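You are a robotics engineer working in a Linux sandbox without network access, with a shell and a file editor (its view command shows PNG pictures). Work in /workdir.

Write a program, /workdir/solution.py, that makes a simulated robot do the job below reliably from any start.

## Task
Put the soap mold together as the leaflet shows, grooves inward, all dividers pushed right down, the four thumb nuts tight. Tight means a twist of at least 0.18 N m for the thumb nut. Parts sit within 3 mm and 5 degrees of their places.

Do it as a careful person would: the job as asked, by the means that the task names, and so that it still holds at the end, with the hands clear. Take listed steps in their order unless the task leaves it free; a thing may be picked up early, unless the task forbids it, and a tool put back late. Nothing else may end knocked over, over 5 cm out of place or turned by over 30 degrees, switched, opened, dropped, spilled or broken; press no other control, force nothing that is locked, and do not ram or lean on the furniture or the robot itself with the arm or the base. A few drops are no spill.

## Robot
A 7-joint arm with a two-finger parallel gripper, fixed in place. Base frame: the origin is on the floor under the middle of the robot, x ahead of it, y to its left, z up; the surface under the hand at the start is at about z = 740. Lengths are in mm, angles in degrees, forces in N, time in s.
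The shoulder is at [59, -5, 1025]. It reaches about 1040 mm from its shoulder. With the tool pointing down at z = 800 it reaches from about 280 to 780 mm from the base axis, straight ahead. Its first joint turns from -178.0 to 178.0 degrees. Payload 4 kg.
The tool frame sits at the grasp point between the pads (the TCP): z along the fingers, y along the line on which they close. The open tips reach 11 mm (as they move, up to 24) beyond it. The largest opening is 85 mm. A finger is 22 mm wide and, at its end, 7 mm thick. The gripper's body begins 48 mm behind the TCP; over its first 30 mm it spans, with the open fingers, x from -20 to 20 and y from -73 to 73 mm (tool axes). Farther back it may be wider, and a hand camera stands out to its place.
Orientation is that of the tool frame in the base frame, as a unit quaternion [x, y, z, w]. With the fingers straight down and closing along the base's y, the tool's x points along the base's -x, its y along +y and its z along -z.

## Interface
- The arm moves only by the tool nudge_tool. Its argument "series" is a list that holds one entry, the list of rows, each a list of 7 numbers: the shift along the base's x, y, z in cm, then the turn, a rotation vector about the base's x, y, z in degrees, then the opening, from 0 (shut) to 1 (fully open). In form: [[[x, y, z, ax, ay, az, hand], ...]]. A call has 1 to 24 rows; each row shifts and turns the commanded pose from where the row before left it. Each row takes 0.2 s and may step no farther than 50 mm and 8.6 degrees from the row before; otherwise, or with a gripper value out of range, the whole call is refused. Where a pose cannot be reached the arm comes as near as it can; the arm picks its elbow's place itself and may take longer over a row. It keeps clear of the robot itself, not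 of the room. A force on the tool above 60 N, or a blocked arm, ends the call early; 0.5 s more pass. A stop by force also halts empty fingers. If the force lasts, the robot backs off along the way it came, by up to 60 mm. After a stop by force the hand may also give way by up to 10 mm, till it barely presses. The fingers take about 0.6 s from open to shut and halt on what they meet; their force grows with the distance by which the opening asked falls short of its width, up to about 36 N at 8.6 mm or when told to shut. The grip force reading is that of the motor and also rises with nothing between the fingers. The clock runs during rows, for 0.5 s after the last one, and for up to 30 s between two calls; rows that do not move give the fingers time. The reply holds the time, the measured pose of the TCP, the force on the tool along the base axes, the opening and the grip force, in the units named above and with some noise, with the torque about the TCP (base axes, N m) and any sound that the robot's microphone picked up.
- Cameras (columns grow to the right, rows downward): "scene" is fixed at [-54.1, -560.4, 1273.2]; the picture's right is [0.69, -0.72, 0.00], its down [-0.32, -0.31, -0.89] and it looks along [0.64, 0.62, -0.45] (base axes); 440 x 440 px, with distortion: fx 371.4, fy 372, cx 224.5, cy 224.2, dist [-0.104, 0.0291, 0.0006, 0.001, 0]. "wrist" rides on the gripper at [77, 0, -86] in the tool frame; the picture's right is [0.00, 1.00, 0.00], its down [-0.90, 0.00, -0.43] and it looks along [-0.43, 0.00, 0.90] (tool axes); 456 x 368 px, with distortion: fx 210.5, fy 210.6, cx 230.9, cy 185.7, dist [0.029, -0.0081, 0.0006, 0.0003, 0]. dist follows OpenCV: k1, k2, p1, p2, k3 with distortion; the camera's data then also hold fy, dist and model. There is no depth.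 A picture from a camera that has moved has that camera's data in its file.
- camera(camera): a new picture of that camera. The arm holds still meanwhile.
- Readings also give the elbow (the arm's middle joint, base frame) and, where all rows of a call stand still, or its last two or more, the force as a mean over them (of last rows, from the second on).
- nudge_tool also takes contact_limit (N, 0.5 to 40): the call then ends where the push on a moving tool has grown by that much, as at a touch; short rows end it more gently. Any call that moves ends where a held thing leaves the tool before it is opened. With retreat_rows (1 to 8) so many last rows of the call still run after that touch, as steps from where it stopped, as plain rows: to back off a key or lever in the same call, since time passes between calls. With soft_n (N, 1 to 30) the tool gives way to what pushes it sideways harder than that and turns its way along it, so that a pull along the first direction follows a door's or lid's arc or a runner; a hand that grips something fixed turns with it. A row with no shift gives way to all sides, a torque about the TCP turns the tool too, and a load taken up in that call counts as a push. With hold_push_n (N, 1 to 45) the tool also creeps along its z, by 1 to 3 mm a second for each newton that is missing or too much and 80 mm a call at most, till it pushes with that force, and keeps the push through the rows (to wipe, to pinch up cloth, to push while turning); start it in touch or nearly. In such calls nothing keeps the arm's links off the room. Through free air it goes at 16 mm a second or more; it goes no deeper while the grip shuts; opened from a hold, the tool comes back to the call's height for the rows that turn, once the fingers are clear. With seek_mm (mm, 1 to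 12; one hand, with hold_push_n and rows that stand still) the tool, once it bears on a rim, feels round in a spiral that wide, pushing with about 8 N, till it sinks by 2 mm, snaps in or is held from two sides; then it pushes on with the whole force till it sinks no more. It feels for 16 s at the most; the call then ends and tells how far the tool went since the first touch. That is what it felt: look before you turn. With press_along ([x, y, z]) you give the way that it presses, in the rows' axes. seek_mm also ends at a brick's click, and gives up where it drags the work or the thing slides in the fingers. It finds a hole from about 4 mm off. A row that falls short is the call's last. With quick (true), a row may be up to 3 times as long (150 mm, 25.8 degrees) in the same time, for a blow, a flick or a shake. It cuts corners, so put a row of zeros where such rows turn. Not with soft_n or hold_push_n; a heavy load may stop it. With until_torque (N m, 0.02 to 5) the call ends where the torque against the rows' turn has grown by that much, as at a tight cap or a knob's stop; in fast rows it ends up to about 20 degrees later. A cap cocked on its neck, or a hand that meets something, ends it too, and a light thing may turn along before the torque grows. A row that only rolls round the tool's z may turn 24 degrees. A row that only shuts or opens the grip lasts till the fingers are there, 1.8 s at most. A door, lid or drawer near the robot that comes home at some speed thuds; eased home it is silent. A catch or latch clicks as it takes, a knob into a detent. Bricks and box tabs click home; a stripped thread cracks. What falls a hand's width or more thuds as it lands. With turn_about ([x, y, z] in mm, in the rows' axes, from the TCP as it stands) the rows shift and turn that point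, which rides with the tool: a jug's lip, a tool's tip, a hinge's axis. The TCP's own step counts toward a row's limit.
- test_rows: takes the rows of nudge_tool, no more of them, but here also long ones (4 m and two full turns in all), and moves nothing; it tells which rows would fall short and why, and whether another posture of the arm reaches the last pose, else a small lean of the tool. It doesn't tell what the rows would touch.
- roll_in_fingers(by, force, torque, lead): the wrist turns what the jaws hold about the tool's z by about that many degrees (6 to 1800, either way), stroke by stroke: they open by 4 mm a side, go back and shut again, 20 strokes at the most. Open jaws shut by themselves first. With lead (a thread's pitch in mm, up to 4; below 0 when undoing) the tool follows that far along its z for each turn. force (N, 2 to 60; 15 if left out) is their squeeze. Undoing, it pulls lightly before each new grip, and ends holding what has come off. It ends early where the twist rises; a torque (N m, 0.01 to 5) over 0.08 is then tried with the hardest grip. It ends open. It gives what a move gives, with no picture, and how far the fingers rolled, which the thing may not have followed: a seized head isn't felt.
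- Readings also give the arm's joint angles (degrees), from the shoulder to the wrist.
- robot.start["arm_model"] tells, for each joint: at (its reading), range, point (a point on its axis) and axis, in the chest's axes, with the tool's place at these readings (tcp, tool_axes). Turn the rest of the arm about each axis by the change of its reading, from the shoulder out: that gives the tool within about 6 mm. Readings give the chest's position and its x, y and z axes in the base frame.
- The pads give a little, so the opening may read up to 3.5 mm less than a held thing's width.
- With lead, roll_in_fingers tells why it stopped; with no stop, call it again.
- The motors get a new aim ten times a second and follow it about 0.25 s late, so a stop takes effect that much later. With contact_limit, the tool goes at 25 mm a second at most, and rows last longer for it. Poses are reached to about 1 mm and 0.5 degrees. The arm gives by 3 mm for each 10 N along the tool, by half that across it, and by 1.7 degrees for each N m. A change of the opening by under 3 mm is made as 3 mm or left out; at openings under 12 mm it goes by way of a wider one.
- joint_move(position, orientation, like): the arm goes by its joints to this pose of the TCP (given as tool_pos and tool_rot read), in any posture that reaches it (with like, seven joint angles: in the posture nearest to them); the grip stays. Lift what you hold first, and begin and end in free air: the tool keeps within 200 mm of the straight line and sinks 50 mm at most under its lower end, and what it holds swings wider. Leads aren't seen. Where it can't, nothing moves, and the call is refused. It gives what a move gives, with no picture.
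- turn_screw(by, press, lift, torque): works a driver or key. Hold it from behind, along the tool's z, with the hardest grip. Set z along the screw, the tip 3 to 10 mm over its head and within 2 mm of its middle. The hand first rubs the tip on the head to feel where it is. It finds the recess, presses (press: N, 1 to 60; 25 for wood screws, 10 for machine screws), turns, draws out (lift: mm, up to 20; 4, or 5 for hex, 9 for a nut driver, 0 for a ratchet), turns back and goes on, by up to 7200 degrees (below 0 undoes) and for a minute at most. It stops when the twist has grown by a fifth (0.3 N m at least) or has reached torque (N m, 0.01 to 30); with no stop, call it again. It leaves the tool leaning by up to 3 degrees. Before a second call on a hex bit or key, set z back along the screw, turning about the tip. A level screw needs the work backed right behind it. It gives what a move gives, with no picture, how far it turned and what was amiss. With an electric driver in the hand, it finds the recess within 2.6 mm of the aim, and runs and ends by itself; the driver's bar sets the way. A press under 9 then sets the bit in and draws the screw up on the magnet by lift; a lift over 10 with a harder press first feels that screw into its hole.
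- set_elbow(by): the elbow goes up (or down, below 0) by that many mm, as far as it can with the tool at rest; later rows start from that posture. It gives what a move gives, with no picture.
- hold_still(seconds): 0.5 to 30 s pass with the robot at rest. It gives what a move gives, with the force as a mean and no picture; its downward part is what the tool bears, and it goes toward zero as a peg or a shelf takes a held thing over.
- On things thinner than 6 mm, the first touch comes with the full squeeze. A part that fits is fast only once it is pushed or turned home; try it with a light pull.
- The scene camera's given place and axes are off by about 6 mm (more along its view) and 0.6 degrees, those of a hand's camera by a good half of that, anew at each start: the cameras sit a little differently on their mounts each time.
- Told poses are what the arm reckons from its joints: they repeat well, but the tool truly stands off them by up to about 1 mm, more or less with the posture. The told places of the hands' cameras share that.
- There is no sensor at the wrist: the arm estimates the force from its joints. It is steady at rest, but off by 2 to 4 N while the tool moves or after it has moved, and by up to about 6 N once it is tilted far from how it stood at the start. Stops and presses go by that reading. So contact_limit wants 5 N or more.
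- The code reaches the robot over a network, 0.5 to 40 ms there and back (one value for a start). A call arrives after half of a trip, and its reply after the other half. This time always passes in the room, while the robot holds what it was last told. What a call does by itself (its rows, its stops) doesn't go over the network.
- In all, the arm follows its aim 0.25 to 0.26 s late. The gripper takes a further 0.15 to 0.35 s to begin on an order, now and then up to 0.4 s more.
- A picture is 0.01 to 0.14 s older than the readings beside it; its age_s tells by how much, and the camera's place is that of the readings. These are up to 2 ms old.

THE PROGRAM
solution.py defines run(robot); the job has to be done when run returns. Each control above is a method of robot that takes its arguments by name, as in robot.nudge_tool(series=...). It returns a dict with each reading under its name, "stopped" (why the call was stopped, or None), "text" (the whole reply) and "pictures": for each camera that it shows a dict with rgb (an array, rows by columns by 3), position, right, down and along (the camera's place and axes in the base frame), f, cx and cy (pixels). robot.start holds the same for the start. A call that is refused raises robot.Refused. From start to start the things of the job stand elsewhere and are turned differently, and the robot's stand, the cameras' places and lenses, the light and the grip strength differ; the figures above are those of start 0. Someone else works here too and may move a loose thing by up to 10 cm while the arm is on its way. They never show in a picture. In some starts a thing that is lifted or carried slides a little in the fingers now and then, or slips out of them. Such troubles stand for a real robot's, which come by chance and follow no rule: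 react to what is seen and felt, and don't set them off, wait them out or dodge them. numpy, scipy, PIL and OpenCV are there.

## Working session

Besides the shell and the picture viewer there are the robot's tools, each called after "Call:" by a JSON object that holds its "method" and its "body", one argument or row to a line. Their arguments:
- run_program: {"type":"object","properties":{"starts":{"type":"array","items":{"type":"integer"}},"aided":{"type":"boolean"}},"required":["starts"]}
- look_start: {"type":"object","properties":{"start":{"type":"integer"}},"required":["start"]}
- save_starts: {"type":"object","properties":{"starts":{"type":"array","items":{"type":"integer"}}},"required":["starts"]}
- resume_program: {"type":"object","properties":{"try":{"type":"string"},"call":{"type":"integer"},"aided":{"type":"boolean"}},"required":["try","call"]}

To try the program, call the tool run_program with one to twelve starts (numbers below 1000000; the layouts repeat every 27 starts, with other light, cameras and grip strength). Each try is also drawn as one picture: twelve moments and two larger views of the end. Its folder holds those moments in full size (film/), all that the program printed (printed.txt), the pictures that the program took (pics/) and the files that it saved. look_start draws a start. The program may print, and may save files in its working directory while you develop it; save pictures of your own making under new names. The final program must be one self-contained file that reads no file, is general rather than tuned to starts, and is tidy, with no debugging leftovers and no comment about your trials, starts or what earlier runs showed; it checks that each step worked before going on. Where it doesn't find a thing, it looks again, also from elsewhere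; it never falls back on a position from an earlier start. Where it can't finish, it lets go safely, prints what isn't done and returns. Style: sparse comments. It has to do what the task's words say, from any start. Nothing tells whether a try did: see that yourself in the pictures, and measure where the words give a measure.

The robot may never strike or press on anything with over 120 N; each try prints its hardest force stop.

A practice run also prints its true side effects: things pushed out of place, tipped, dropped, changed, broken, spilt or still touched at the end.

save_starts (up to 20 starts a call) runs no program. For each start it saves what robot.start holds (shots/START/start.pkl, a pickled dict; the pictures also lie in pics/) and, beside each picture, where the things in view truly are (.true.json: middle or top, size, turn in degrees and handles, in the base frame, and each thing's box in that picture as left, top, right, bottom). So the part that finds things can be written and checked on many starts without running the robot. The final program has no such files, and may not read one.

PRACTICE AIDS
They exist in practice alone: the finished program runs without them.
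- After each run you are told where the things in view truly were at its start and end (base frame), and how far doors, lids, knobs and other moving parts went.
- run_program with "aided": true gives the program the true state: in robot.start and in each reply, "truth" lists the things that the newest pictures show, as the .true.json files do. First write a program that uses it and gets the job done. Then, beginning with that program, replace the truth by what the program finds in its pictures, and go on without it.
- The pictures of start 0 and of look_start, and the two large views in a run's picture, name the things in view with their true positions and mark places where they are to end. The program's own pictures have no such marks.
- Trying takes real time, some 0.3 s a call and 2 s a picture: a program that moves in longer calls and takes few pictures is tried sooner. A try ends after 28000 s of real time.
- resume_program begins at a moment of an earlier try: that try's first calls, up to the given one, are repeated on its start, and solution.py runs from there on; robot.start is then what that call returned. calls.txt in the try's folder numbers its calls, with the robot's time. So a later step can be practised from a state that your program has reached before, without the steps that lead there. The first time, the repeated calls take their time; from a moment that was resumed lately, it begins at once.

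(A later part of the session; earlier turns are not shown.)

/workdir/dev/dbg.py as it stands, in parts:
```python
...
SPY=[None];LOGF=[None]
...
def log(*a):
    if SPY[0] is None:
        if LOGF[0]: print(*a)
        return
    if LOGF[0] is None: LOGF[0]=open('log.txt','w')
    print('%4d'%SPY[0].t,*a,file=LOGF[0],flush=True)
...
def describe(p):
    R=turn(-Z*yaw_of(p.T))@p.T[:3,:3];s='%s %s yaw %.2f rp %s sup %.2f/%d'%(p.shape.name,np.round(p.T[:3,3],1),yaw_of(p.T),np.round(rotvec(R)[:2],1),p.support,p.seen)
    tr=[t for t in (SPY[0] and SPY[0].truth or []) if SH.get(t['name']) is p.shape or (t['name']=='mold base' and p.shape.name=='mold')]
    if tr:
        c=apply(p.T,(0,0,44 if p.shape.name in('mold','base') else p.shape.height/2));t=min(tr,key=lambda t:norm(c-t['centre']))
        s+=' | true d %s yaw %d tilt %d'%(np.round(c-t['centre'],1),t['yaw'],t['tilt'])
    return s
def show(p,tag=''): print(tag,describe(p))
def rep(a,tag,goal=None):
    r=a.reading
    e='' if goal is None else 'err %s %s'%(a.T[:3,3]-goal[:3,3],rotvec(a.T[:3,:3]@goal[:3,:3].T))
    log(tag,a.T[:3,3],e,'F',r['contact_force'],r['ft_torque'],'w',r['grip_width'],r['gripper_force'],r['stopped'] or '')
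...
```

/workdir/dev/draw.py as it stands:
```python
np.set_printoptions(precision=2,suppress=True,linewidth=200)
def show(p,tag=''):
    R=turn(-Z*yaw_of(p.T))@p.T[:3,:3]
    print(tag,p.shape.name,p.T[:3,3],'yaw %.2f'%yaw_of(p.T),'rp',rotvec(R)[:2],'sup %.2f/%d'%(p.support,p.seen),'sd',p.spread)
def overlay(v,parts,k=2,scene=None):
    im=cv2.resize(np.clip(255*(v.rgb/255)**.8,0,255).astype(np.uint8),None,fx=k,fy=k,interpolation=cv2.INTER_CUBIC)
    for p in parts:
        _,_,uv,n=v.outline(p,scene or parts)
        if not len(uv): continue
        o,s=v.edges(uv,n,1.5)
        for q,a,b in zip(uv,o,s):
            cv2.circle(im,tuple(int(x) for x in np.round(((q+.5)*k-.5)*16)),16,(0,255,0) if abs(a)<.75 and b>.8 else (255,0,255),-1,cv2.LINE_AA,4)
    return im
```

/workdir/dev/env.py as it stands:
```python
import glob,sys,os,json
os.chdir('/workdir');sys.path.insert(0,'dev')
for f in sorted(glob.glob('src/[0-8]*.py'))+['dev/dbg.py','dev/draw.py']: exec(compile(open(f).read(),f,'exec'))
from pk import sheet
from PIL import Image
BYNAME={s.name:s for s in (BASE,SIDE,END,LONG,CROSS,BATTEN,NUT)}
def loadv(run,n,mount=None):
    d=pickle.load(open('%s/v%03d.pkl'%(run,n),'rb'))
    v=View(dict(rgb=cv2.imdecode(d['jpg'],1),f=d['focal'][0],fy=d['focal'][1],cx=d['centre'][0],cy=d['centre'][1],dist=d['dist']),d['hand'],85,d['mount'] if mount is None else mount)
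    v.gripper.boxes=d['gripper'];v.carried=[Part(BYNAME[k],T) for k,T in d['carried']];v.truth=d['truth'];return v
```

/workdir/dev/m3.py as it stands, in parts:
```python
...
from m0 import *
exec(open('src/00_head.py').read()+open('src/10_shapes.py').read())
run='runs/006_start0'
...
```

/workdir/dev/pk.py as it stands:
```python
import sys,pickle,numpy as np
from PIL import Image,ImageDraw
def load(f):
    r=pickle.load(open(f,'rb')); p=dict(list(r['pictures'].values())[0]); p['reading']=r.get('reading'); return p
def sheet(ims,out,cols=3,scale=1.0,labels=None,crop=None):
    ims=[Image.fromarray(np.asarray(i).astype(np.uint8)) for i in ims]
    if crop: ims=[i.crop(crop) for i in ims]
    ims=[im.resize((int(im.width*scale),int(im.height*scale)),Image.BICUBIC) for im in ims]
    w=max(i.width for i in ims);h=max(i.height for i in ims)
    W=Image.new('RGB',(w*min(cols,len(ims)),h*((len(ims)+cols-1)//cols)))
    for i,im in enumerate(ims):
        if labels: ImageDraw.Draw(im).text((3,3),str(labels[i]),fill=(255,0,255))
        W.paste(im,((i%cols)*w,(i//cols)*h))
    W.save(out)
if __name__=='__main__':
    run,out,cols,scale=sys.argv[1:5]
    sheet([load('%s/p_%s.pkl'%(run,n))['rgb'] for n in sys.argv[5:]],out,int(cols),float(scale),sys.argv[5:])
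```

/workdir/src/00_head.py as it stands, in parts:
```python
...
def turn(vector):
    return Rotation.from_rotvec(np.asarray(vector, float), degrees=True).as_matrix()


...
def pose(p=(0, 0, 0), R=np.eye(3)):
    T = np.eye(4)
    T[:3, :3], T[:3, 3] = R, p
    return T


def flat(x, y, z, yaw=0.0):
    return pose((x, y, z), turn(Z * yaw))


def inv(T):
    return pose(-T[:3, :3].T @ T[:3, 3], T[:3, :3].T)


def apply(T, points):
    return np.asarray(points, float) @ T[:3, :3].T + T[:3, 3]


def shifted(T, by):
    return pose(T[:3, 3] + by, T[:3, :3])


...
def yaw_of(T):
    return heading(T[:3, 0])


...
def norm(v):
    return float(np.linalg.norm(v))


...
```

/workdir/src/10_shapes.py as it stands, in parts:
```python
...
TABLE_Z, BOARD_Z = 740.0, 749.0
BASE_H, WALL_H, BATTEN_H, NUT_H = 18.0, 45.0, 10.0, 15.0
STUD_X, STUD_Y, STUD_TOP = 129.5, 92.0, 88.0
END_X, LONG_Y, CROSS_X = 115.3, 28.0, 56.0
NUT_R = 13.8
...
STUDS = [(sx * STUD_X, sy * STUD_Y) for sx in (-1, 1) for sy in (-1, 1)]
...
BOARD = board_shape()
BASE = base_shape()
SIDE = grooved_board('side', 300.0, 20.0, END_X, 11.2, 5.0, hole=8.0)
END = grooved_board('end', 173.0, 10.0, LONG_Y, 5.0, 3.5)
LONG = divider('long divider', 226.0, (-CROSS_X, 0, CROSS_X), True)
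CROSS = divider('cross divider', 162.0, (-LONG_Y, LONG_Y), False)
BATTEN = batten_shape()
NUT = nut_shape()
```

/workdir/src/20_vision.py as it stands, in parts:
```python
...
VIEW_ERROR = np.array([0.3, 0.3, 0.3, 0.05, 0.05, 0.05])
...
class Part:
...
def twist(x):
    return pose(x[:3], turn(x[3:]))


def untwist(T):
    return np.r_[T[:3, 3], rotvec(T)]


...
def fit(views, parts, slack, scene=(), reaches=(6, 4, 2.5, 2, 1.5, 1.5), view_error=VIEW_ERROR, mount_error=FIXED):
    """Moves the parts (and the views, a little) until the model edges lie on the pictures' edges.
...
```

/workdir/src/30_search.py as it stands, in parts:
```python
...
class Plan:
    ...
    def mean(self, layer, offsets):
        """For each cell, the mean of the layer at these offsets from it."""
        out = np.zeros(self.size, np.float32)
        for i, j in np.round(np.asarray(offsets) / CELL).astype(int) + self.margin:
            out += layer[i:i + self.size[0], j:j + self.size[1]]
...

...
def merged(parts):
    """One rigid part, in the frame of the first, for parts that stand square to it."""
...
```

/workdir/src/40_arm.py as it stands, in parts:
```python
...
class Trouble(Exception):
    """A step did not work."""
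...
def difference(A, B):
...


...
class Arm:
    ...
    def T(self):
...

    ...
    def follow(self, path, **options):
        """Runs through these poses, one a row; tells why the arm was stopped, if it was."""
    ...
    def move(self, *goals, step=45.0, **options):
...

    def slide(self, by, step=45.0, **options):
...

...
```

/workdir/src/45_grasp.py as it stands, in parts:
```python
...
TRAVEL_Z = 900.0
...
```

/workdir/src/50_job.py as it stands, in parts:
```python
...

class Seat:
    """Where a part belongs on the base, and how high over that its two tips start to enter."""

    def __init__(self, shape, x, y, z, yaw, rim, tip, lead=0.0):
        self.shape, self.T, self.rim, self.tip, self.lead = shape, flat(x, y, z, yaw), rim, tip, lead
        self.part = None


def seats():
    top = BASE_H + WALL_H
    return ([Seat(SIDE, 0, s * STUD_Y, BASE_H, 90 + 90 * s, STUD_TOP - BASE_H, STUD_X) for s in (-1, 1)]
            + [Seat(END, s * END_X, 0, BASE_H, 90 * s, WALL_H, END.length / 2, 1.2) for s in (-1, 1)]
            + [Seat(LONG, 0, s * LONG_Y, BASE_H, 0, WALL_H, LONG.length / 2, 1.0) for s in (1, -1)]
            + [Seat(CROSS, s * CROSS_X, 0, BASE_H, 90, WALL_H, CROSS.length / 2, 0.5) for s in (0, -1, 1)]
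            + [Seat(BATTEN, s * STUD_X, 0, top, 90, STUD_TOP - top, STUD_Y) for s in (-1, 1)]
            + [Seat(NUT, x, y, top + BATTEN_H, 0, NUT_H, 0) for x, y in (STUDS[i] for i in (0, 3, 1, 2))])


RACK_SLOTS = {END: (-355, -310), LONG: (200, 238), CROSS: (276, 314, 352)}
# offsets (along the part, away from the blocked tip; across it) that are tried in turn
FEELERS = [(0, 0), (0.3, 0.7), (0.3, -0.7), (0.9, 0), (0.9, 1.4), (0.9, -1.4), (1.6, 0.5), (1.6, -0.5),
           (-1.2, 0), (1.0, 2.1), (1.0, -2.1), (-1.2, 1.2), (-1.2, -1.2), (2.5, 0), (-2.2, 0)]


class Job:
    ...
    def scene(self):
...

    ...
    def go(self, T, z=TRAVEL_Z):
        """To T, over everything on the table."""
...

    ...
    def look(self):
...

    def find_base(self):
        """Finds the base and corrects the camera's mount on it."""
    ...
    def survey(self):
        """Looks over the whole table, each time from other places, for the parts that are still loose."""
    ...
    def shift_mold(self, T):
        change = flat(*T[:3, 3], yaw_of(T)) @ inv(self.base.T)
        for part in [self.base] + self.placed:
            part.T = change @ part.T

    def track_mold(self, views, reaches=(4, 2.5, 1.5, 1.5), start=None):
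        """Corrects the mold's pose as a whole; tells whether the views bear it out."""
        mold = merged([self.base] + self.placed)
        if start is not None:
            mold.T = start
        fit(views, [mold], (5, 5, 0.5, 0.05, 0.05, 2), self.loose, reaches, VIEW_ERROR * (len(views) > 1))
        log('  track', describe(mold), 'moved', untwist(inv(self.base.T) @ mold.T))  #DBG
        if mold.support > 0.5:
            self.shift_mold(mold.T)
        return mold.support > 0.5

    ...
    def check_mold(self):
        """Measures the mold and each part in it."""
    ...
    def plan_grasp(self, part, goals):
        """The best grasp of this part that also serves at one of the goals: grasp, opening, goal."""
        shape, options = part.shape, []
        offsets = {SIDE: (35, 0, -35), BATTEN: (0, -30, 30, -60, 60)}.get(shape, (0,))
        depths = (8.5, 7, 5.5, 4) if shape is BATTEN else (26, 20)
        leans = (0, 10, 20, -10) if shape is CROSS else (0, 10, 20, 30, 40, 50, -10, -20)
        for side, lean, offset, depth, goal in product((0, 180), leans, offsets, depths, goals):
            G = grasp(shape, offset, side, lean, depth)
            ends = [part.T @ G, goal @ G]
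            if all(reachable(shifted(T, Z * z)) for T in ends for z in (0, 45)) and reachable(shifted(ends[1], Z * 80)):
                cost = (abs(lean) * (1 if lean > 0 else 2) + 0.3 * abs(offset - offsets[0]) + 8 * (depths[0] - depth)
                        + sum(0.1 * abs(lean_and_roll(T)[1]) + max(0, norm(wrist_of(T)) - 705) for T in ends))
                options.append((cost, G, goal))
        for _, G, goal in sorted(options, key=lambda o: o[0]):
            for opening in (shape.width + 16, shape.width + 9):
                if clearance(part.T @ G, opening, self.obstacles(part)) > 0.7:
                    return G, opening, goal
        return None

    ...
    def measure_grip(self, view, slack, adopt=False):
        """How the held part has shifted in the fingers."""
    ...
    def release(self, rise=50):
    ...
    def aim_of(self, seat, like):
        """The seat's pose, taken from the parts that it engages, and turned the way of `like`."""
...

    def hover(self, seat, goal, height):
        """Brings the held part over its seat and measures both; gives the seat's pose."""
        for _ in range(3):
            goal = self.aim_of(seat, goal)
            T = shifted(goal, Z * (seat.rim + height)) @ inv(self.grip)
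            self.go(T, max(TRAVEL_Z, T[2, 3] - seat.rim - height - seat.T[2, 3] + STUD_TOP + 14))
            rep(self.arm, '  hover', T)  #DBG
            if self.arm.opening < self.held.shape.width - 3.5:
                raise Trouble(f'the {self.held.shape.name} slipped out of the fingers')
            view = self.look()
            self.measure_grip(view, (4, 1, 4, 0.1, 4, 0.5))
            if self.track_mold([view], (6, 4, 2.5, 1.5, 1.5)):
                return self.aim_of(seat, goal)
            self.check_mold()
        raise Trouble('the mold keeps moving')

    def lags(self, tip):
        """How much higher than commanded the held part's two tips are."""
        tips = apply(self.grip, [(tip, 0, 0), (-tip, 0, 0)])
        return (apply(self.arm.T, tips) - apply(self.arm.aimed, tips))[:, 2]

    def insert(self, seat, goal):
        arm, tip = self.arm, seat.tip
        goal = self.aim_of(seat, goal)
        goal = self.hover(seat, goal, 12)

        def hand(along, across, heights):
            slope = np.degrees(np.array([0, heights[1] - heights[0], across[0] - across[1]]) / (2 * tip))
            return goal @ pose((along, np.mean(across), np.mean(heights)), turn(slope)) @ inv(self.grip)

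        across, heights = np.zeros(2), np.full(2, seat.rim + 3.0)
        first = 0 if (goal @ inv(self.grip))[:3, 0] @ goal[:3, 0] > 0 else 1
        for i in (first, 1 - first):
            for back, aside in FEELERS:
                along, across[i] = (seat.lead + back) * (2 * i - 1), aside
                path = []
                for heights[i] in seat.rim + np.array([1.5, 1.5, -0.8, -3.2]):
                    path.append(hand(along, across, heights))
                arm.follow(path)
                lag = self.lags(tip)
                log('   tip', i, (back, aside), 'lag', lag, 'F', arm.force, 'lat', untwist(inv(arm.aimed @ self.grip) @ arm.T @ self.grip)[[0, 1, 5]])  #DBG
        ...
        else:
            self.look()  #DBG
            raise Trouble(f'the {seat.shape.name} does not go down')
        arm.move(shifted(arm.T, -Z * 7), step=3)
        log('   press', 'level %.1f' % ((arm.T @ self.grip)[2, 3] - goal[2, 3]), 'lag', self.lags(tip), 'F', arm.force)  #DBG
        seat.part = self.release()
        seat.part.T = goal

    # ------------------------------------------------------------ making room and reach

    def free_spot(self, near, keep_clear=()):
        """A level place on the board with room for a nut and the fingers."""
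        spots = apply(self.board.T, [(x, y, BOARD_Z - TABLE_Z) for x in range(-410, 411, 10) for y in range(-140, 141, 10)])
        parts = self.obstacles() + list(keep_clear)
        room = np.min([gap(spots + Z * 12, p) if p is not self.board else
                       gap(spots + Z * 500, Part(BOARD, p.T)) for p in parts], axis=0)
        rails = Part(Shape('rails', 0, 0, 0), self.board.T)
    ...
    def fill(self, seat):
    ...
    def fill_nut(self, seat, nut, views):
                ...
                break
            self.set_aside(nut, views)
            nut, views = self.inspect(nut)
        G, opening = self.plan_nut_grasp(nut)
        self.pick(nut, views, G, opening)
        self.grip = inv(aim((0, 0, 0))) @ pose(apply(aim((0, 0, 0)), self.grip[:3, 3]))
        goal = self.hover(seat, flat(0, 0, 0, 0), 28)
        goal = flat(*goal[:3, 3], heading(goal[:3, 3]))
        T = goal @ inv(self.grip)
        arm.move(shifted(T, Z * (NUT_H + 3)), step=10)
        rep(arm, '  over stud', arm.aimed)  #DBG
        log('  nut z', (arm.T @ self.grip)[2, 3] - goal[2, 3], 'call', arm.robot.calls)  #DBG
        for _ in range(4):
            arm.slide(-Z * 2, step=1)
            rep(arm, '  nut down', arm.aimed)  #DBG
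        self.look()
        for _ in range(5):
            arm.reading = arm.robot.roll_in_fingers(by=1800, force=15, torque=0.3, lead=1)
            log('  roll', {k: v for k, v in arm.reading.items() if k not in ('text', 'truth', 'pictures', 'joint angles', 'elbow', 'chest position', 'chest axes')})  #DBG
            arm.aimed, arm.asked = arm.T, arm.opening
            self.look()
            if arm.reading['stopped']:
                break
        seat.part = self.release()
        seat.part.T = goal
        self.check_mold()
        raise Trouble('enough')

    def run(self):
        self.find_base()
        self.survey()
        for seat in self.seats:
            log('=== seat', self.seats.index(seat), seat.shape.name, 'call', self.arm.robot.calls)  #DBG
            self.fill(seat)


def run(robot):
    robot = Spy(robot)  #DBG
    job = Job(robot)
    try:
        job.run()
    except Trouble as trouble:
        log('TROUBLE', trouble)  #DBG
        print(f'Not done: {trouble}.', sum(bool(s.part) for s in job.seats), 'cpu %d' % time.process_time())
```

```bash
cd /workdir; cat > dev/t7.py <<'E'
exec(open('dev/env.py').read())
for r,b,ns in (('runs/011_start9',flat(550.1,96.4,749,-89.83),(1,2,3,4,5,17)),('runs/011_start11',flat(711.5,102.2,749,-89.2),(1,2,3,4,5,17,18,19,20,23)),('runs/011_start6',flat(659.2,192.7,749,-90.2),(1,2,3,4,5,17))):
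  for k in (1,):
    M=loadv(r,17).mount.copy()
    vs=[loadv(r,n,M) for n in ns]
    for v in vs: v.focal=v.focal*k
    h=[v.hand.copy() for v in vs]
    base=Part(BASE,b);M0=M.copy()
    fit(vs,[base],(20,20,0.2,0.05,0.05,10),reaches=(6,4,3,2,1.5,1.5),mount_error=(4,4,4,.5,.5,.5),view_error=np.array([.5,.5,.5,.15,.15,.15]))
    show(base);print('mount',untwist(inv(M0)@M))
    for n,a,v in zip(ns,h,vs): print(n,a[:3,3],'%.0f'%yaw_of(a),difference(a,v.hand))
E
python3 dev/t7.py
```

```text
 base [550.41  96.61 748.98] yaw -90.26 rp [ 0.01 -0.03] sup 0.73/1699 sd [0.31 0.29 0.2  0.04 0.04 0.22]
mount [-0.06  0.1  -0.04  0.05 -0.12  0.37]
1 [ 500.1   80.1 1019.5] -0 [-0.2  -0.23 -0.08  0.03 -0.01 -0.13]
2 [522.8  46.6 895.4] 100 [-0.1   0.77  0.77  0.   -0.01 -0.01]
3 [453.1  96.3 900.5] 0 [ 0.42 -0.41 -0.05 -0.02  0.06 -0.14]
4 [523.  146.1 894.9] -100 [ 0.55  0.53 -0.17  0.09 -0.02  0.18]
5 [513.   96.2 884.8] 0 [-0.03 -0.41 -0.67  0.04 -0.02 -0.01]
17 [458.2 131.8 890.9] 90 [-0.63 -0.25  0.31  0.12  0.08  0.05]
 base [711.66 102.34 748.97] yaw -89.66 rp [ 0.01 -0.1 ] sup 0.72/2635 sd [0.3  0.25 0.2  0.04 0.04 0.17]
mount [-0.67  0.73 -0.29  0.2  -0.01  0.39]
1 [ 499.9   80.4 1020.2] -0 [ 0.33  0.16 -0.23  0.09  0.2   0.05]
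2 [682.6  53.3 894.8] 100 [-0.07  0.85  0.36 -0.02  0.01 -0.14]
3 [612.9 103.2 900.4] -0 [ 0.52 -0.36 -0.45  0.05  0.24 -0.05]
4 [682.4 152.2 894.4] -100 [ 0.43  0.49 -0.38  0.12  0.01  0.05]
5 [672.7 102.3 884.9] 0 [ 0.03 -0.22 -0.89  0.02  0.09 -0.1 ]
17 [619.3 133.6 892.2] 91 [-0.16 -0.11  0.76  0.17 -0.12  0.02]
18 [660.1 154.8 973. ] 8 [-0.02 -0.26 -0.1   0.15 -0.14 -0.05]
19 [661.5  37.9 973. ] 2 [-0.59 -0.24 -0.11 -0.   -0.08  0.04]
20 [619.8 133.4 892.2] 91 [-0.26 -0.1   0.57  0.16 -0.07  0.12]
23 [619.6 133.7 892.4] 91 [-0.2  -0.21  0.64  0.11 -0.1   0.07]
 base [659.49 193.38 749.03] yaw -90.42 rp [-0.   -0.04] sup 0.73/1703 sd [0.33 0.29 0.2  0.04 0.04 0.19]
mount [-0.59  0.25 -0.28  0.07  0.07  0.19]
1 [ 499.6   79.9 1020.3] 0 [-0.52 -0.52  0.48  0.07  0.1  -0.03]
2 [628.4 142.7 895.4] 100 [ 0.25  0.64  0.17 -0.09 -0.07  0.02]
3 [558.8 193.7 900.6] 0 [ 0.03  0.36  0.05  0.02 -0.03 -0.  ]
4 [628.7 242.9 894.9] -100 [ 0.6   0.08 -0.72  0.06  0.05  0.08]
5 [618.8 193.5 885.2] 0 [-0.08 -0.34 -0.89  0.1  -0.03 -0.1 ]
17 [567.2 226.1 892.7] 90 [-0.29 -0.23  0.74  0.19 -0.08  0.04]
```

```bash
cd /workdir; cat > dev/t7.py <<'E'
exec(open('dev/env.py').read())
r='runs/011_start9'
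for n in (29,30,31,32):
    v=loadv(r,n)
    print(n,v.hand[:3,3],[(t['name'],t['centre'],t['foot_top_z'],t['tilt']) for t in v.truth if t['name'] in('mold end','grooved side','mold base')],[p.T[:3,3] for p in v.carried])
print(v.truth[0])
E
python3 dev/t7.py
```

```text
29 [516.2 407.  836.1] [('mold base', [551.0, 96.0, 793.0], [749.0, 837.0], 0), ('grooved side', [459.0, 95.0, 789.0], [767.0, 812.0], 0), ('mold end', [515.0, 406.0, 771.0], [749.0, 794.0], 0), ('grooved side', [642.0, 96.0, 789.0], [767.0, 812.0], 0), ('mold end', [515.0, 451.0, 771.0], [749.0, 794.0], 0)] []
30 [516.6 406.  791.6] [('mold base', [551.0, 96.0, 793.0], [749.0, 837.0], 0), ('grooved side', [459.0, 95.0, 789.0], [767.0, 812.0], 0), ('mold end', [515.0, 405.0, 772.0], [749.0, 794.0], 0), ('grooved side', [642.0, 96.0, 789.0], [767.0, 812.0], 0), ('mold end', [515.0, 451.0, 771.0], [749.0, 794.0], 0)] [array([515.54, 405.83, 749.42])]
31 [552.  211.3 866. ] [('mold base', [551.0, 96.0, 793.0], [749.0, 837.0], 0), ('grooved side', [459.0, 95.0, 789.0], [767.0, 812.0], 0), ('mold end', [550.0, 211.0, 844.0], [821.0, 867.0], 0), ('grooved side', [642.0, 96.0, 789.0], [767.0, 812.0], 0), ('mold end', [515.0, 451.0, 771.0], [749.0, 794.0], 0)] [array([550.99, 211.21, 823.88])]
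32 [554.  211.5 811.3] [('mold base', [551.0, 96.0, 793.0], [749.0, 837.0], 0), ('grooved side', [458.0, 96.0, 789.0], [767.0, 812.0], 0), ('mold end', [552.0, 211.0, 790.0], [767.0, 812.0], 0), ('grooved side', [643.0, 96.0, 789.0], [767.0, 812.0], 0), ('mold end', [515.0, 451.0, 771.0], [749.0, 794.0], 0)] [array([552.9 , 211.57, 769.19])]
{'name': 'mold base', 'centre': [551.0, 96.0, 793.0], 'size': [300.0, 204.0, 88.0], 'yaw': -90.0, 'tilt': 0, 'foot_top_z': [749.0, 837.0]}
```

```bash
cd /workdir; python3 - <<'E'
import re
s=open('src/50_job.py').read()
a=s.index("class Seat:");b=s.index("RACK_SLOTS =")
s=s[:a]+'''class Seat:
    """Where a part belongs on the base, and the heights over that at which its two tips must enter."""

    def __init__(self, shape, x, y, z, yaw, rims, tip, lead=0.0):
        self.shape, self.T, self.rims, self.tip, self.lead = shape, flat(x, y, z, yaw), rims, tip, lead
        self.part = None


def seats():
    top = BASE_H + WALL_H
    return ([Seat(SIDE, 0, s * STUD_Y, BASE_H, 90 + 90 * s, STUD_STEPS - BASE_H, STUD_X) for s in (-1, 1)]
            + [Seat(END, s * END_X, 0, BASE_H, 90 * s, [WALL_H], END.length / 2, 1.2) for s in (-1, 1)]
            + [Seat(LONG, 0, s * LONG_Y, BASE_H, 0, [WALL_H], LONG.length / 2, 1.0) for s in (1, -1)]
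            + [Seat(CROSS, s * CROSS_X, 0, BASE_H, 90, [WALL_H], CROSS.length / 2, 0.5) for s in (0, -1, 1)]
            + [Seat(BATTEN, s * STUD_X, 0, top, 90, STUD_STEPS - top, STUD_Y) for s in (-1, 1)]
            + [Seat(NUT, x, y, top + BATTEN_H, 0, [NUT_H], 0) for x, y in (STUDS[i] for i in (0, 3, 1, 2))])


'''+s[b:]
s=s.replace('''FEELERS = [(0, 0), (0.3, 0.7), (0.3, -0.7), (0.9, 0), (0.9, 1.4), (0.9, -1.4), (1.6, 0.5), (1.6, -0.5),
           (-1.2, 0), (1.0, 2.1), (1.0, -2.1), (-1.2, 1.2), (-1.2, -1.2), (2.5, 0), (-2.2, 0)]
''','''GROOVE_FEELERS = [(0.3, 0.7), (0.3, -0.7), (0.9, 0), (0.9, 1.4), (0.9, -1.4), (1.7, 0.4), (1.7, -0.4), (1.2, 2.1),
                  (1.2, -2.1), (2.5, 1), (2.5, -1), (2.7, 0), (1.5, 2.8), (1.5, -2.8), (-1, 0), (3.5, 0.5), (3.5, -0.5)]
HOLE_FEELERS = [(r * np.cos(a), r * np.sin(a)) for r, count in ((1.1, 6), (2.2, 12), (3.3, 12))
                for a in np.arange(count) * 2 * np.pi / count]
''')
a=s.index("    def hover(self");b=s.index("    # ------------------------------------------------------------ making room")
s=s[:a]+'''    def hover(self, seat, goal, height):
        """Brings the held part over its seat and checks both; gives the seat's pose."""
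        for _ in range(4):
            goal = self.aim_of(seat, goal)
            T = shifted(goal, Z * (seat.rims[0] + height)) @ inv(self.grip)
            self.go(T, max(TRAVEL_Z, T[2, 3] - seat.rims[0] - height - seat.T[2, 3] + STUD_TOP + 14))
            rep(self.arm, '  hover', T)  #DBG
            if self.arm.opening < self.held.shape.width - 3.5:
                raise Trouble(f'the {self.held.shape.name} slipped out of the fingers')
            view = self.look()
            shift, support = self.measure_grip(view, (4, 1, 4, 0.1, 4, 0.5))
            if support > 0.5 and max(abs(shift[[0, 2, 4]])) > 1:
                self.grip = self.grip @ twist(shift * (1, 0, 1, 0, 1, 0))
            if self.mold_stayed(view):
                return goal
            self.check_mold()
        raise Trouble('the mold keeps moving')

    def mold_stayed(self, view):
        mold = merged([self.base] + self.placed)
        fit([view], [mold], (5, 5, 0.1, 0.05, 0.05, 2), self.loose, view_error=2 * VIEW_ERROR)
        moved = untwist(inv(self.base.T) @ mold.T)
        log('  stayed', describe(mold), 'moved', moved)  #DBG
        return mold.support > 0.4 and norm(moved[:2]) < 3 and abs(moved[5]) < 1

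    def lags(self, tip):
        """How much higher than commanded the held part's two tips are."""
        tips = apply(self.grip, [(tip, 0, 0), (-tip, 0, 0)])
        return (apply(self.arm.T, tips) - apply(self.arm.aimed, tips))[:, 2]

    def insert(self, seat, goal):
        """Feels one tip after the other past each rim, then pushes the part home."""
        arm, tip, name = self.arm, seat.tip, seat.shape.name
        goal = self.hover(seat, goal, 12)
        feelers = GROOVE_FEELERS if seat.lead else HOLE_FEELERS
        along, across, heights = 0.0, np.zeros(2), np.zeros(2)

        def hand():
            slope = np.degrees(np.array([0, heights[1] - heights[0], across[0] - across[1]]) / (2 * tip))
            return goal @ pose((along, across.mean(), heights.mean()), turn(slope)) @ inv(self.grip)

        def level():
            return (arm.T @ self.grip)[2, 3] - goal[2, 3]

        first = 0 if (goal @ inv(self.grip))[:3, 0] @ goal[:3, 0] > 0 else 1
        for rim in seat.rims:
            heights[:] = rim + 4
            arm.move(hand(), step=5, contact_limit=9)
            for i in (first, 1 - first):
                away = 2 * i - 1
                along = seat.lead * away if seat.lead else along
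                centre, tries, floor = (along, across[i]), iter(feelers), max(rim - 4, 2)
                while heights[i] > floor:
                    heights[i] -= 2.7
                    arm.follow([hand()])
                    log('   tip', i, 'h %.1f' % heights[i], 'lag', self.lags(tip), 'F', arm.force)  #DBG
                    if self.lags(tip)[i] > 1.2:
                        top = heights[i] + self.lags(tip)[i]
                        floor = min(floor, top - 3)
                        for back, aside in tries:
                            heights[i] = top + 1.5
                            path = [hand()]
                            along, across[i] = centre[0] + back * away, centre[1] + aside
                            for heights[i] in top + np.array([1.5, 1.5, -0.8, -3.0]):
                                path.append(hand())
                            arm.follow(path)
                            log('    feel', i, np.array([back, aside]), 'h %.1f' % heights[i], 'lag', self.lags(tip), 'F', arm.force)  #DBG
                            if self.lags(tip)[i] < 1.2:
                                break
                        else:
                            self.look()  #DBG
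                            raise Trouble(f'the {name} does not go in')
            along = 0.0 if seat.lead else along
        centre = (along, across.copy())
        for back, aside in [(0, 0)] + [(b * s, a * s) for b, a in ((0, 0.6), (0.7, 0), (0, 1.2), (0.7, 0.9), (0.7, -0.9), (0, 1.8), (1.4, 0.3), (0, 2.4)) for s in (1, -1)]:
            heights[:] = min(level() + 2, heights.mean()) if not (back or aside) else level() + 2
            along, across = centre[0] + back, centre[1] + aside
            arm.follow([hand()] * 2)
            heights[:] = -4
            stop = arm.move(hand(), step=3, contact_limit=9)
            log('   sink', (back, aside), 'level %.1f' % level(), 'lag', self.lags(tip), 'F', arm.force, bool(stop))  #DBG
            if level() < 3.5:
                break
        else:
            self.look()  #DBG
            raise Trouble(f'the {name} does not go down')
        arm.move(shifted(arm.T, -Z * 9), step=3)
        log('   press', 'level %.1f' % level(), 'lag', self.lags(tip), 'F', arm.force)  #DBG
        seat.part = self.release()
        seat.part.T = goal

'''+s[b:]
s=s.replace("else (26, 20)","else (32, 26, 20)").replace("8 * (depths[0] - depth)","40 * (1 - depth / depths[0])")
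s=s.replace("fit(views, [mold], (5, 5, 0.5, 0.05, 0.05, 2), self.loose, reaches, VIEW_ERROR * (len(views) > 1))","fit(views, [mold], (5, 5, 0.1, 0.05, 0.05, 2), self.loose, reaches)")
s=s.replace("change = flat(*T[:3, 3], yaw_of(T)) @ inv(self.base.T)","change = flat(*T[:2, 3], BOARD_Z, yaw_of(T)) @ inv(self.base.T)")
a=s.index("        T = goal @ inv(self.grip)\n        arm.move(shifted(T, Z * (NUT_H + 3))");b=s.index("def run(robot):")
s=s[:a]+'''        T = goal @ inv(self.grip)
        arm.move(shifted(T, Z * (NUT_H + 3)), step=10)
        rep(arm, '  over stud', arm.aimed)  #DBG
        log('  nut z', (arm.T @ self.grip)[2, 3] - goal[2, 3], 'call', arm.robot.calls)  #DBG
        keep_job(self, 'nut')  #DBG
        for _ in range(8):
            arm.slide(-Z * 2, step=1)
            rep(arm, '  nut down', arm.aimed)  #DBG
            if arm.T[2, 3] - arm.aimed[2, 3] > 2:
                break
        self.look()
        log('  nut', truth_of('thumb nut', arm.T[:3, 3]))  #DBG
        for _ in range(5):
            arm.reading = arm.robot.roll_in_fingers(by=1080, force=15, torque=0.3, lead=1)
            log('  roll', arm.reading['text'])  #DBG
            arm.aimed, arm.asked = arm.T, arm.opening
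            self.look()
            log('  nut', truth_of('thumb nut', arm.T[:3, 3]))  #DBG
            if arm.reading['stopped']:
                break
        seat.part = self.release()
        seat.part.T = goal
        self.check_mold()
        raise Trouble('enough')

    def run(self):
        self.find_base()
        self.survey()
        for seat in self.seats[11 * (self.base.T[0, 3] < 552 and self.base.T[1, 3] < 100):]:
            log('=== seat', self.seats.index(seat), seat.shape.name, 'call', self.arm.robot.calls)  #DBG
            keep_job(self, self.seats.index(seat))  #DBG
            self.fill(seat)


'''+s[b:]
open('src/50_job.py','w').write(s)
s=open('src/10_shapes.py').read()
s=s.replace("END_X, LONG_Y","STUD_STEPS = np.array([STUD_TOP, 69.0])\nEND_X, LONG_Y",1)
open('src/10_shapes.py','w').write(s)
E
cat >> dev/dbg.py <<'E'
def truth_of(name,p):
    tr=[t for t in (SPY[0].truth or []) if t['name']==name]
    return min(tr,key=lambda t:norm(np.array(t['centre'])-p)) if tr else None
SHAPES={s.name:s for s in (BOARD,BASE,SIDE,END,LONG,CROSS,BATTEN,NUT)}
def keep_job(j,tag):
    P=lambda p:None if p is None else (p.shape.name,p.T,p.square)
    pickle.dump(dict(board=P(j.board),base=P(j.base),held=P(j.held),grip=j.grip,loose=[P(p) for p in j.loose],seats=[P(s.part) for s in j.seats],mount=j.arm.mount,aimed=j.arm.aimed,asked=j.arm.asked,call=SPY[0].calls),open('job_%s.pkl'%tag,'wb'))
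def load_job(j,d):
    def P(x):
        if x is None: return None
        p=Part(SHAPES[x[0]],np.array(x[1]));p.square=x[2];return p
    j.board,j.base,j.held=P(d['board']),P(d['base']),P(d['held']);j.grip=d['grip'];j.loose=[P(x) for x in d['loose']];j.surveys=1
    for s,x in zip(j.seats,d['seats']): s.part=P(x)
    j.arm.mount,j.arm.aimed,j.arm.asked=d['mount'],d['aimed'],d['asked'];SPY[0].calls=d['call']
E
cat dev/mk.sh; sh dev/mk.sh; python3 -c "import solution"
python3 - <<'E'
import json,glob
for n in range(27):
    t=json.load(open(glob.glob('/workdir/shots/%d/pics/*scene.true.json'%n)[0]))
    t=t if isinstance(t,list) else t['things']
    print(n,[x['centre'][:2] for x in t if x['name']=='mold base'],end='; ')
E
```

```text
#!/bin/bash
cd /workdir; cat src/[0-8]*.py dev/dbg.py "$@" > solution.py; python3 -m py_compile solution.py
0 [[652.0, 142.0]]; 1 [[550.0, 96.0]]; 2 [[696.0, 92.0]]; 3 [[655.0, 132.0]]; 4 [[551.0, 180.0]]; 5 [[600.0, 96.0]]; 6 [[659.0, 193.0]]; 7 [[650.0, 196.0]]; 8 [[650.0, 96.0]]; 9 [[550.0, 96.0]]; 10 [[704.0, 110.0]]; 11 [[711.0, 102.0]]; 12 [[558.0, 189.0]]; 13 [[622.0, 56.0]]; 14 [[600.0, 46.0]]; 15 [[658.0, 50.0]]; 16 [[700.0, 96.0]]; 17 [[600.0, 146.0]]; 18 [[618.0, 122.0]]; 19 [[600.0, 96.0]]; 20 [[700.0, 146.0]]; 21 [[644.0, 93.0]]; 22 [[600.0, 96.0]]; 23 [[600.0, 146.0]]; 24 [[713.0, 68.0]]; 25 [[604.0, 119.0]]; 26 [[661.0, 111.0]]; 
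```

Call:
{"method": "run_program", "body": {
  "starts": [9,6,11,4,19],
  "aided": true
}}

```text
start 9: the program ran to its end; ended at 103 s after 53 calls; force stops 0; side effects: none; picture: runs/012_start9/film.png
truly, at the start (base frame, mm): mold base middle [550.0, 96.0, 793.0], turned -90.0 degrees; grooved side middle [515.0, 296.0, 771.0], turned 180.0 degrees; mold end middle [515.0, 406.0, 771.0], turned 180.0 degrees; long divider middle [515.0, -104.0, 771.0], turned 0.0 degrees; clamp batten middle [566.0, 513.0, 754.0], turned 77.0 degrees; grooved side middle [515.0, 351.0, 771.0], turned 0.0 degrees; mold end middle [515.0, 451.0, 771.0], turned 0.0 degrees; long divider middle [515.0, -142.0, 771.0], turned 0.0 degrees; clamp batten middle [517.0, -390.0, 750.0], turned -124.0 degrees; cross divider middle [515.0, -180.0, 771.0], turned 0.0 degrees; cross divider middle [515.0, -218.0, 771.0], turned 0.0 degrees; cross divider middle [515.0, -256.0, 771.0], turned 0.0 degrees; thumb nut middle [347.0, 203.0, 756.0], turned 66.0 degrees; thumb nut middle [335.0, 110.0, 750.0], turned 125.0 degrees; thumb nut middle [333.0, 55.0, 750.0], turned 56.0 degrees; thumb nut middle [407.0, 9.0, 756.0], turned -135.0 degrees
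truly, at the end (base frame, mm): mold base middle [550.0, 96.0, 793.0], turned -90.0 degrees; grooved side middle [515.0, 296.0, 771.0], turned 180.0 degrees; mold end middle [515.0, 406.0, 771.0], turned 180.0 degrees; long divider middle [515.0, -104.0, 771.0], turned 0.0 degrees; grooved side middle [515.0, 351.0, 771.0], turned 0.0 degrees; mold end middle [515.0, 451.0, 771.0], turned 0.0 degrees; long divider middle [515.0, -142.0, 771.0], turned 0.0 degrees; clamp batten middle [517.0, -390.0, 750.0], turned -124.0 degrees; cross divider middle [515.0, -180.0, 771.0], turned 0.0 degrees; cross divider middle [515.0, -218.0, 771.0], turned 0.0 degrees; cross divider middle [515.0, -256.0, 771.0], turned 0.0 degrees; thumb nut middle [429.0, 220.0, 756.0], turned -38.0 degrees; thumb nut middle [335.0, 110.0, 750.0], turned 125.0 degrees; thumb nut middle [333.0, 55.0, 750.0], turned 56.0 degrees; thumb nut middle [407.0, 9.0, 756.0], turned -135.0 degrees; mold board middle [515.0, 96.0, 751.0], turned -90.0 degrees
Not done: enough. 1 cpu 12

start 6: the program ran to its end; ended at 382 s after 291 calls; force stops 0; side effects: mould long2 is still touched; picture: runs/012_start6/film.png
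truly, at the start (base frame, mm): mold base middle [659.0, 193.0, 793.0], turned -90.0 degrees; grooved side middle [623.0, 393.0, 771.0], turned -180.0 degrees; mold end middle [623.0, 503.0, 771.0], turned -180.0 degrees; long divider middle [624.0, -7.0, 771.0], turned 0.0 degrees; clamp batten middle [534.0, 643.0, 753.0], turned 115.0 degrees; grooved side middle [623.0, 448.0, 771.0], turned 0.0 degrees; mold end middle [623.0, 548.0, 771.0], turned 0.0 degrees; long divider middle [624.0, -45.0, 771.0], turned 0.0 degrees; clamp batten middle [664.0, -306.0, 750.0], turned 127.0 degrees; cross divider middle [624.0, -83.0, 771.0], turned 0.0 degrees; cross divider middle [624.0, -121.0, 771.0], turned 0.0 degrees; cross divider middle [624.0, -159.0, 771.0], turned 0.0 degrees; thumb nut middle [466.0, 259.0, 756.0], turned 75.0 degrees; thumb nut middle [481.0, 202.0, 756.0], turned -17.0 degrees; thumb nut middle [465.0, 139.0, 756.0], turned -105.0 degrees; thumb nut middle [525.0, 118.0, 756.0], turned 180.0 degrees
truly, at the end (base frame, mm): mold base middle [594.0, 193.0, 793.0], turned -90.0 degrees; grooved side middle [501.0, 193.0, 789.0], turned -90.0 degrees; mold end middle [593.0, 309.0, 789.0], turned -180.0 degrees; long divider middle [621.0, 193.0, 789.0], turned 90.0 degrees; clamp batten middle [534.0, 643.0, 753.0], turned 115.0 degrees; grooved side middle [686.0, 194.0, 789.0], turned 91.0 degrees; mold end middle [593.0, 78.0, 789.0], turned 0.0 degrees; long divider middle [566.0, 192.0, 812.0], turned 91.0 degrees; clamp batten middle [665.0, -306.0, 750.0], turned 127.0 degrees; cross divider middle [624.0, -83.0, 771.0], turned 0.0 degrees; cross divider middle [624.0, -121.0, 771.0], turned 0.0 degrees; cross divider middle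 [624.0, -159.0, 771.0], turned 0.0 degrees; thumb nut middle [466.0, 259.0, 756.0], turned 75.0 degrees; thumb nut middle [479.0, 202.0, 756.0], turned -21.0 degrees; thumb nut middle [463.0, 140.0, 756.0], turned -112.0 degrees; thumb nut middle [479.0, 117.0, 756.0], turned 176.0 degrees
Not done: the long divider does not go down. 5 cpu 16

start 11: the program ran to its end; ended at 112 s after 75 calls; force stops 0; side effects: none; picture: runs/012_start11/film.png
truly, at the start (base frame, mm): mold base middle [711.0, 102.0, 793.0], turned -89.0 degrees; grooved side middle [672.0, 302.0, 771.0], turned -179.0 degrees; mold end middle [671.0, 412.0, 771.0], turned -179.0 degrees; long divider middle [679.0, -98.0, 771.0], turned 1.0 degrees; clamp batten middle [633.0, 517.0, 754.0], turned -91.0 degrees; grooved side middle [671.0, 357.0, 771.0], turned 1.0 degrees; mold end middle [670.0, 457.0, 771.0], turned 1.0 degrees; long divider middle [680.0, -136.0, 771.0], turned 1.0 degrees; clamp batten middle [654.0, -394.0, 751.0], turned -27.0 degrees; cross divider middle [680.0, -174.0, 771.0], turned 1.0 degrees; cross divider middle [681.0, -212.0, 771.0], turned 1.0 degrees; cross divider middle [682.0, -250.0, 771.0], turned 1.0 degrees; thumb nut middle [518.0, 197.0, 756.0], turned 110.0 degrees; thumb nut middle [550.0, 135.0, 756.0], turned -89.0 degrees; thumb nut middle [482.0, 97.0, 747.0], turned 157.0 degrees; thumb nut middle [537.0, 52.0, 756.0], turned -96.0 degrees
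truly, at the end (base frame, mm): mold base middle [711.0, 101.0, 793.0], turned -89.0 degrees; grooved side middle [620.0, 100.0, 789.0], turned -89.0 degrees; mold end middle [671.0, 412.0, 771.0], turned -179.0 degrees; long divider middle [679.0, -98.0, 771.0], turned 1.0 degrees; clamp batten middle [633.0, 517.0, 754.0], turned -91.0 degrees; grooved side middle [671.0, 357.0, 771.0], turned 1.0 degrees; mold end middle [670.0, 457.0, 771.0], turned 1.0 degrees; long divider middle [680.0, -136.0, 771.0], turned 1.0 degrees; clamp batten middle [654.0, -394.0, 751.0], turned -27.0 degrees; cross divider middle [680.0, -174.0, 771.0], turned 1.0 degrees; cross divider middle [681.0, -212.0, 771.0], turned 1.0 degrees; cross divider middle [682.0, -250.0, 771.0], turned 1.0 degrees; thumb nut middle [518.0, 197.0, 756.0], turned 110.0 degrees; thumb nut middle [569.0, 197.0, 757.0], turned -89.0 degrees; thumb nut middle [482.0, 97.0, 747.0], turned 157.0 degrees; thumb nut middle [537.0, 52.0, 756.0], turned -96.0 degrees
Not done: the nut is not where it was. 1 cpu 11

start 4: the program ran to its end; ended at 284 s after 217 calls; force stops 0; side effects: mould long1 is still touched; picture: runs/012_start4/film.png
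truly, at the start (base frame, mm): mold base middle [551.0, 180.0, 793.0], turned 95.0 degrees; grooved side middle [515.0, 396.0, 771.0], turned -180.0 degrees; mold end middle [515.0, 506.0, 771.0], turned -180.0 degrees; long divider middle [515.0, -4.0, 771.0], turned 0.0 degrees; clamp batten middle [505.0, 666.0, 745.0], turned 89.0 degrees; grooved side middle [515.0, 451.0, 771.0], turned 0.0 degrees; mold end middle [515.0, 551.0, 771.0], turned 0.0 degrees; long divider middle [515.0, -42.0, 771.0], turned 0.0 degrees; clamp batten middle [549.0, -284.0, 745.0], turned 87.0 degrees; cross divider middle [515.0, -80.0, 771.0], turned 0.0 degrees; cross divider middle [515.0, -118.0, 771.0], turned 0.0 degrees; cross divider middle [515.0, -156.0, 771.0], turned 0.0 degrees; thumb nut middle [401.0, 331.0, 756.0], turned 29.0 degrees; thumb nut middle [390.0, 231.0, 756.0], turned -90.0 degrees; thumb nut middle [338.0, 161.0, 752.0], turned 173.0 degrees; thumb nut middle [374.0, 111.0, 756.0], turned 88.0 degrees
truly, at the end (base frame, mm): mold base middle [551.0, 180.0, 793.0], turned 95.0 degrees; grooved side middle [459.0, 172.0, 789.0], turned -85.0 degrees; mold end middle [544.0, 295.0, 789.0], turned -175.0 degrees; long divider middle [581.0, 180.0, 812.0], turned 94.0 degrees; clamp batten middle [505.0, 666.0, 745.0], turned 89.0 degrees; grooved side middle [643.0, 188.0, 789.0], turned 94.0 degrees; mold end middle [559.0, 65.0, 789.0], turned 5.0 degrees; long divider middle [515.0, -42.0, 771.0], turned 0.0 degrees; clamp batten middle [549.0, -284.0, 745.0], turned 87.0 degrees; cross divider middle [515.0, -80.0, 771.0], turned 0.0 degrees; cross divider middle [515.0, -118.0, 771.0], turned 0.0 degrees; cross divider middle [515.0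, -156.0, 771.0], turned 0.0 degrees; thumb nut middle [401.0, 331.0, 756.0], turned 28.0 degrees; thumb nut middle [390.0, 231.0, 756.0], turned -90.0 degrees; thumb nut middle [337.0, 161.0, 752.0], turned 173.0 degrees; thumb nut middle [374.0, 111.0, 756.0], turned 88.0 degrees
Not done: the long divider does not go down. 4 cpu 15

start 19: the program ran to its end; ended at 315 s after 238 calls; force stops 0; side effects: mould long1 is still touched; picture: runs/012_start19/film.png
truly, at the start (base frame, mm): mold base middle [600.0, 96.0, 793.0], turned -90.0 degrees; grooved side middle [565.0, 296.0, 771.0], turned 180.0 degrees; mold end middle [565.0, 406.0, 771.0], turned 180.0 degrees; long divider middle [565.0, -104.0, 771.0], turned 0.0 degrees; clamp batten middle [592.0, 530.0, 754.0], turned -87.0 degrees; grooved side middle [565.0, 351.0, 771.0], turned 0.0 degrees; mold end middle [565.0, 451.0, 771.0], turned 0.0 degrees; long divider middle [565.0, -142.0, 771.0], turned 0.0 degrees; clamp batten middle [555.0, -402.0, 750.0], turned 131.0 degrees; cross divider middle [565.0, -180.0, 771.0], turned 0.0 degrees; cross divider middle [565.0, -218.0, 771.0], turned 0.0 degrees; cross divider middle [565.0, -256.0, 771.0], turned 0.0 degrees; thumb nut middle [385.0, 277.0, 749.0], turned -158.0 degrees; thumb nut middle [386.0, 126.0, 752.0], turned -42.0 degrees; thumb nut middle [466.0, 109.0, 756.0], turned 165.0 degrees; thumb nut middle [419.0, -18.0, 756.0], turned 81.0 degrees
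truly, at the end (base frame, mm): mold base middle [601.0, 94.0, 793.0], turned -90.0 degrees; grooved side middle [509.0, 94.0, 789.0], turned -90.0 degrees; mold end middle [602.0, 209.0, 789.0], turned 180.0 degrees; long divider middle [632.0, 94.0, 812.0], turned 89.0 degrees; clamp batten middle [592.0, 530.0, 754.0], turned -87.0 degrees; grooved side middle [694.0, 93.0, 789.0], turned 90.0 degrees; mold end middle [601.0, -22.0, 789.0], turned 0.0 degrees; long divider middle [565.0, -142.0, 771.0], turned 0.0 degrees; clamp batten middle [555.0, -403.0, 750.0], turned 131.0 degrees; cross divider middle [565.0, -180.0, 771.0], turned 0.0 degrees; cross divider middle [565.0, -218.0, 771.0], turned 0.0 degrees; cross divider middle [565.0, -256.0, 771.0], turned 0.0 degrees; thumb nut middle [385.0, 276.0, 749.0], turned -158.0 degrees; thumb nut middle [386.0, 126.0, 751.0], turned -41.0 degrees; thumb nut middle [466.0, 109.0, 756.0], turned 165.0 degrees; thumb nut middle [419.0, -18.0, 756.0], turned 81.0 degrees
Not done: the long divider does not go down. 4 cpu 16
```

```bash
cd /workdir; ls runs | tail -6; sed -n '/=== seat/,$p' runs/012_start9/log.txt | grep -v "cand\|view " | cut -c1-900
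```

```text
011_start9
012_start11
012_start19
012_start4
012_start6
012_start9
  36 === seat 11 nut call 24
  50   near nut [348.1 203.2 748.9] yaw 0.07 rp [-1.6 -1. ] sup 0.93/66 | true d [0.9 0.4 0.4] yaw 66 tilt 0
  50   level nut [347.9 203.6 749. ] yaw 0.07 rp [-0. -0.] sup 0.98/75 | true d [0.9 0.6 0.5] yaw 66 tilt 0 True
  52   above nut [347.  203.  748.9] yaw 0.09 rp [-0. -0.] sup 0.75/68 | true d [0.  0.  0.4] yaw 66 tilt 0
  52   found nut [347.3 203.  749.2] yaw 0.07 rp [-0.  0.] sup 0.86/144 | true d [0.3 0.  0.7] yaw 66 tilt 0
  56   at grasp [346.7 202.9 774.6] err [-0.61 -0.14 -0.01] [-0.11  0.11  0.08] F [0.0, 1.4, -1.4] [-0.29, -0.11, 0.06] w 42.1 0.0 
  57   gripped [347.2 202.5 774.8] err [-0.11 -0.54  0.19] [-0.11  0.11 -0.03] F [-1.3, 0.4, 1.6] [-0.16, -0.25, 0.04] w 26.0 39.1 
  57   grip adopt [ 0.05 -0.65  0.01  0.    0.   -0.  ] sup 0.64/42
  63   hover [457.4 225.4 890.5] err [-0.31 -0.3  -0.1 ] [-0.16 -0.    0.07] F [-1.6, -0.3, -2.0] [-0.04, -0.27, -0.01] w 26.0 39.7 
  63   grip loose [-4.54  0.05 -3.97  0.    4.24 -0.  ] sup 0.78/46
  63   stayed mold [551.2  95.5 749. ] yaw -89.11 rp [ 0. -0.] sup 0.76/193 | true d [ 1.2 -0.5  0. ] yaw -90 tilt 0 moved [ 1.07  0.83  0.01  0.   -0.01  0.56]
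  67   over stud [459.7 225.9 869.4] err [ 0.2 -0.6 -0.4] [-0.15 -0.04 -0.34] F [0.2, 0.1, -0.2] [-0.13, -0.19, -0.2] w 26.0 39.8 
  67   nut z 17.591244320770215 call 38
  68   nut down [459.6 226.4 867.5] err [ 0.1 -0.1 -0.3] [-0.15 -0.04 -0.23] F [-0.6, 2.2, -1.0] [-0.48, -0.2, -0.2] w 26.0 39.5 
  69   nut down [459.5 226.3 866.3] err [-0.  -0.2  0.5] [-0.15 -0.04 -0.23] F [-2.6, 2.5, -2.4] [-0.47, -0.5, -0.2] w 26.0 39.8 
  70   nut down [459.5 226.4 864.4] err [-0.  -0.1  0.6] [-0.15 -0.04 -0.23] F [-0.8, 1.6, -0.2] [-0.34, -0.2, -0.08] w 26.0 39.8 
  71   nut down [459.7 226.4 863.2] err [ 0.2 -0.1  1.4] [-0.15 -0.04 -0.23] F [-3.3, 3.0, 3.2] [-0.59, -0.48, -0.19] w 26.0 39.7 
  72   nut down [459.8 226.5 863.2] err [ 0.3 -0.   3.4] [-0.15 -0.04 -0.23] F [-3.9, 2.3, 7.7] [-0.61, -0.44, -0.19] w 26.0 39.9 
  72   nut {'name': 'thumb nut', 'centre': [461.0, 227.0, 845.0], 'size': [28.0, 28.0, 15.0], 'yaw': 93.0, 'tilt': 4, 'foot_top_z': [836.0, 854.0]}
  96    STOP the grip shut on nothing
  96   roll time_s: 96.7
tool_pos: [454.6, 223.6, 860.9]
tool_rot: [0.999, -0.035, 0.033, -0.021]
contact_force: [-1.6, 0.2, -0.4]
mean force: [-1.56, 0.03, 0.02]
ft_torque: [-0.07, -0.26, 0.03]
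grip_width: 0.0
gripper_force: 32.3
joint angles: [33.1, 29.3, 5.4, 105.6, -4.2, 40.7, -29.5]
elbow: [236.0, 108.1, 1391.0]
chest position: [-0.1, 0.1, 1024.7]
chest axes: [[1.0, 0.0, 0.0], [0.0, 1.0, 0.0], [0.0, 0.0, 1.0]]
fingers rolled: 210.0
strokes: 2
stopped: the grip shut on nothing
  96   nut {'name': 'thumb nut', 'centre': [429.0, 220.0, 756.0], 'size': [28.0, 28.0, 15.0], 'yaw': -38.0, 'tilt': 180, 'foot_top_z': [749.0, 764.0]}
 103   track mold [550.5  96.4 749. ] yaw -89.54 rp [-0. -0.] sup 0.64/759 | true d [ 0.5  0.4 -0. ] yaw -90 tilt 0 moved [ 0.11  0.11 -0.02 -0.   -0.02  0.13]
 103    rel nut            [ -0.14  -0.51  -0.03   0.01  -0.03 -64.09] sup 0.25/44
 103 TROUBLE enough
```

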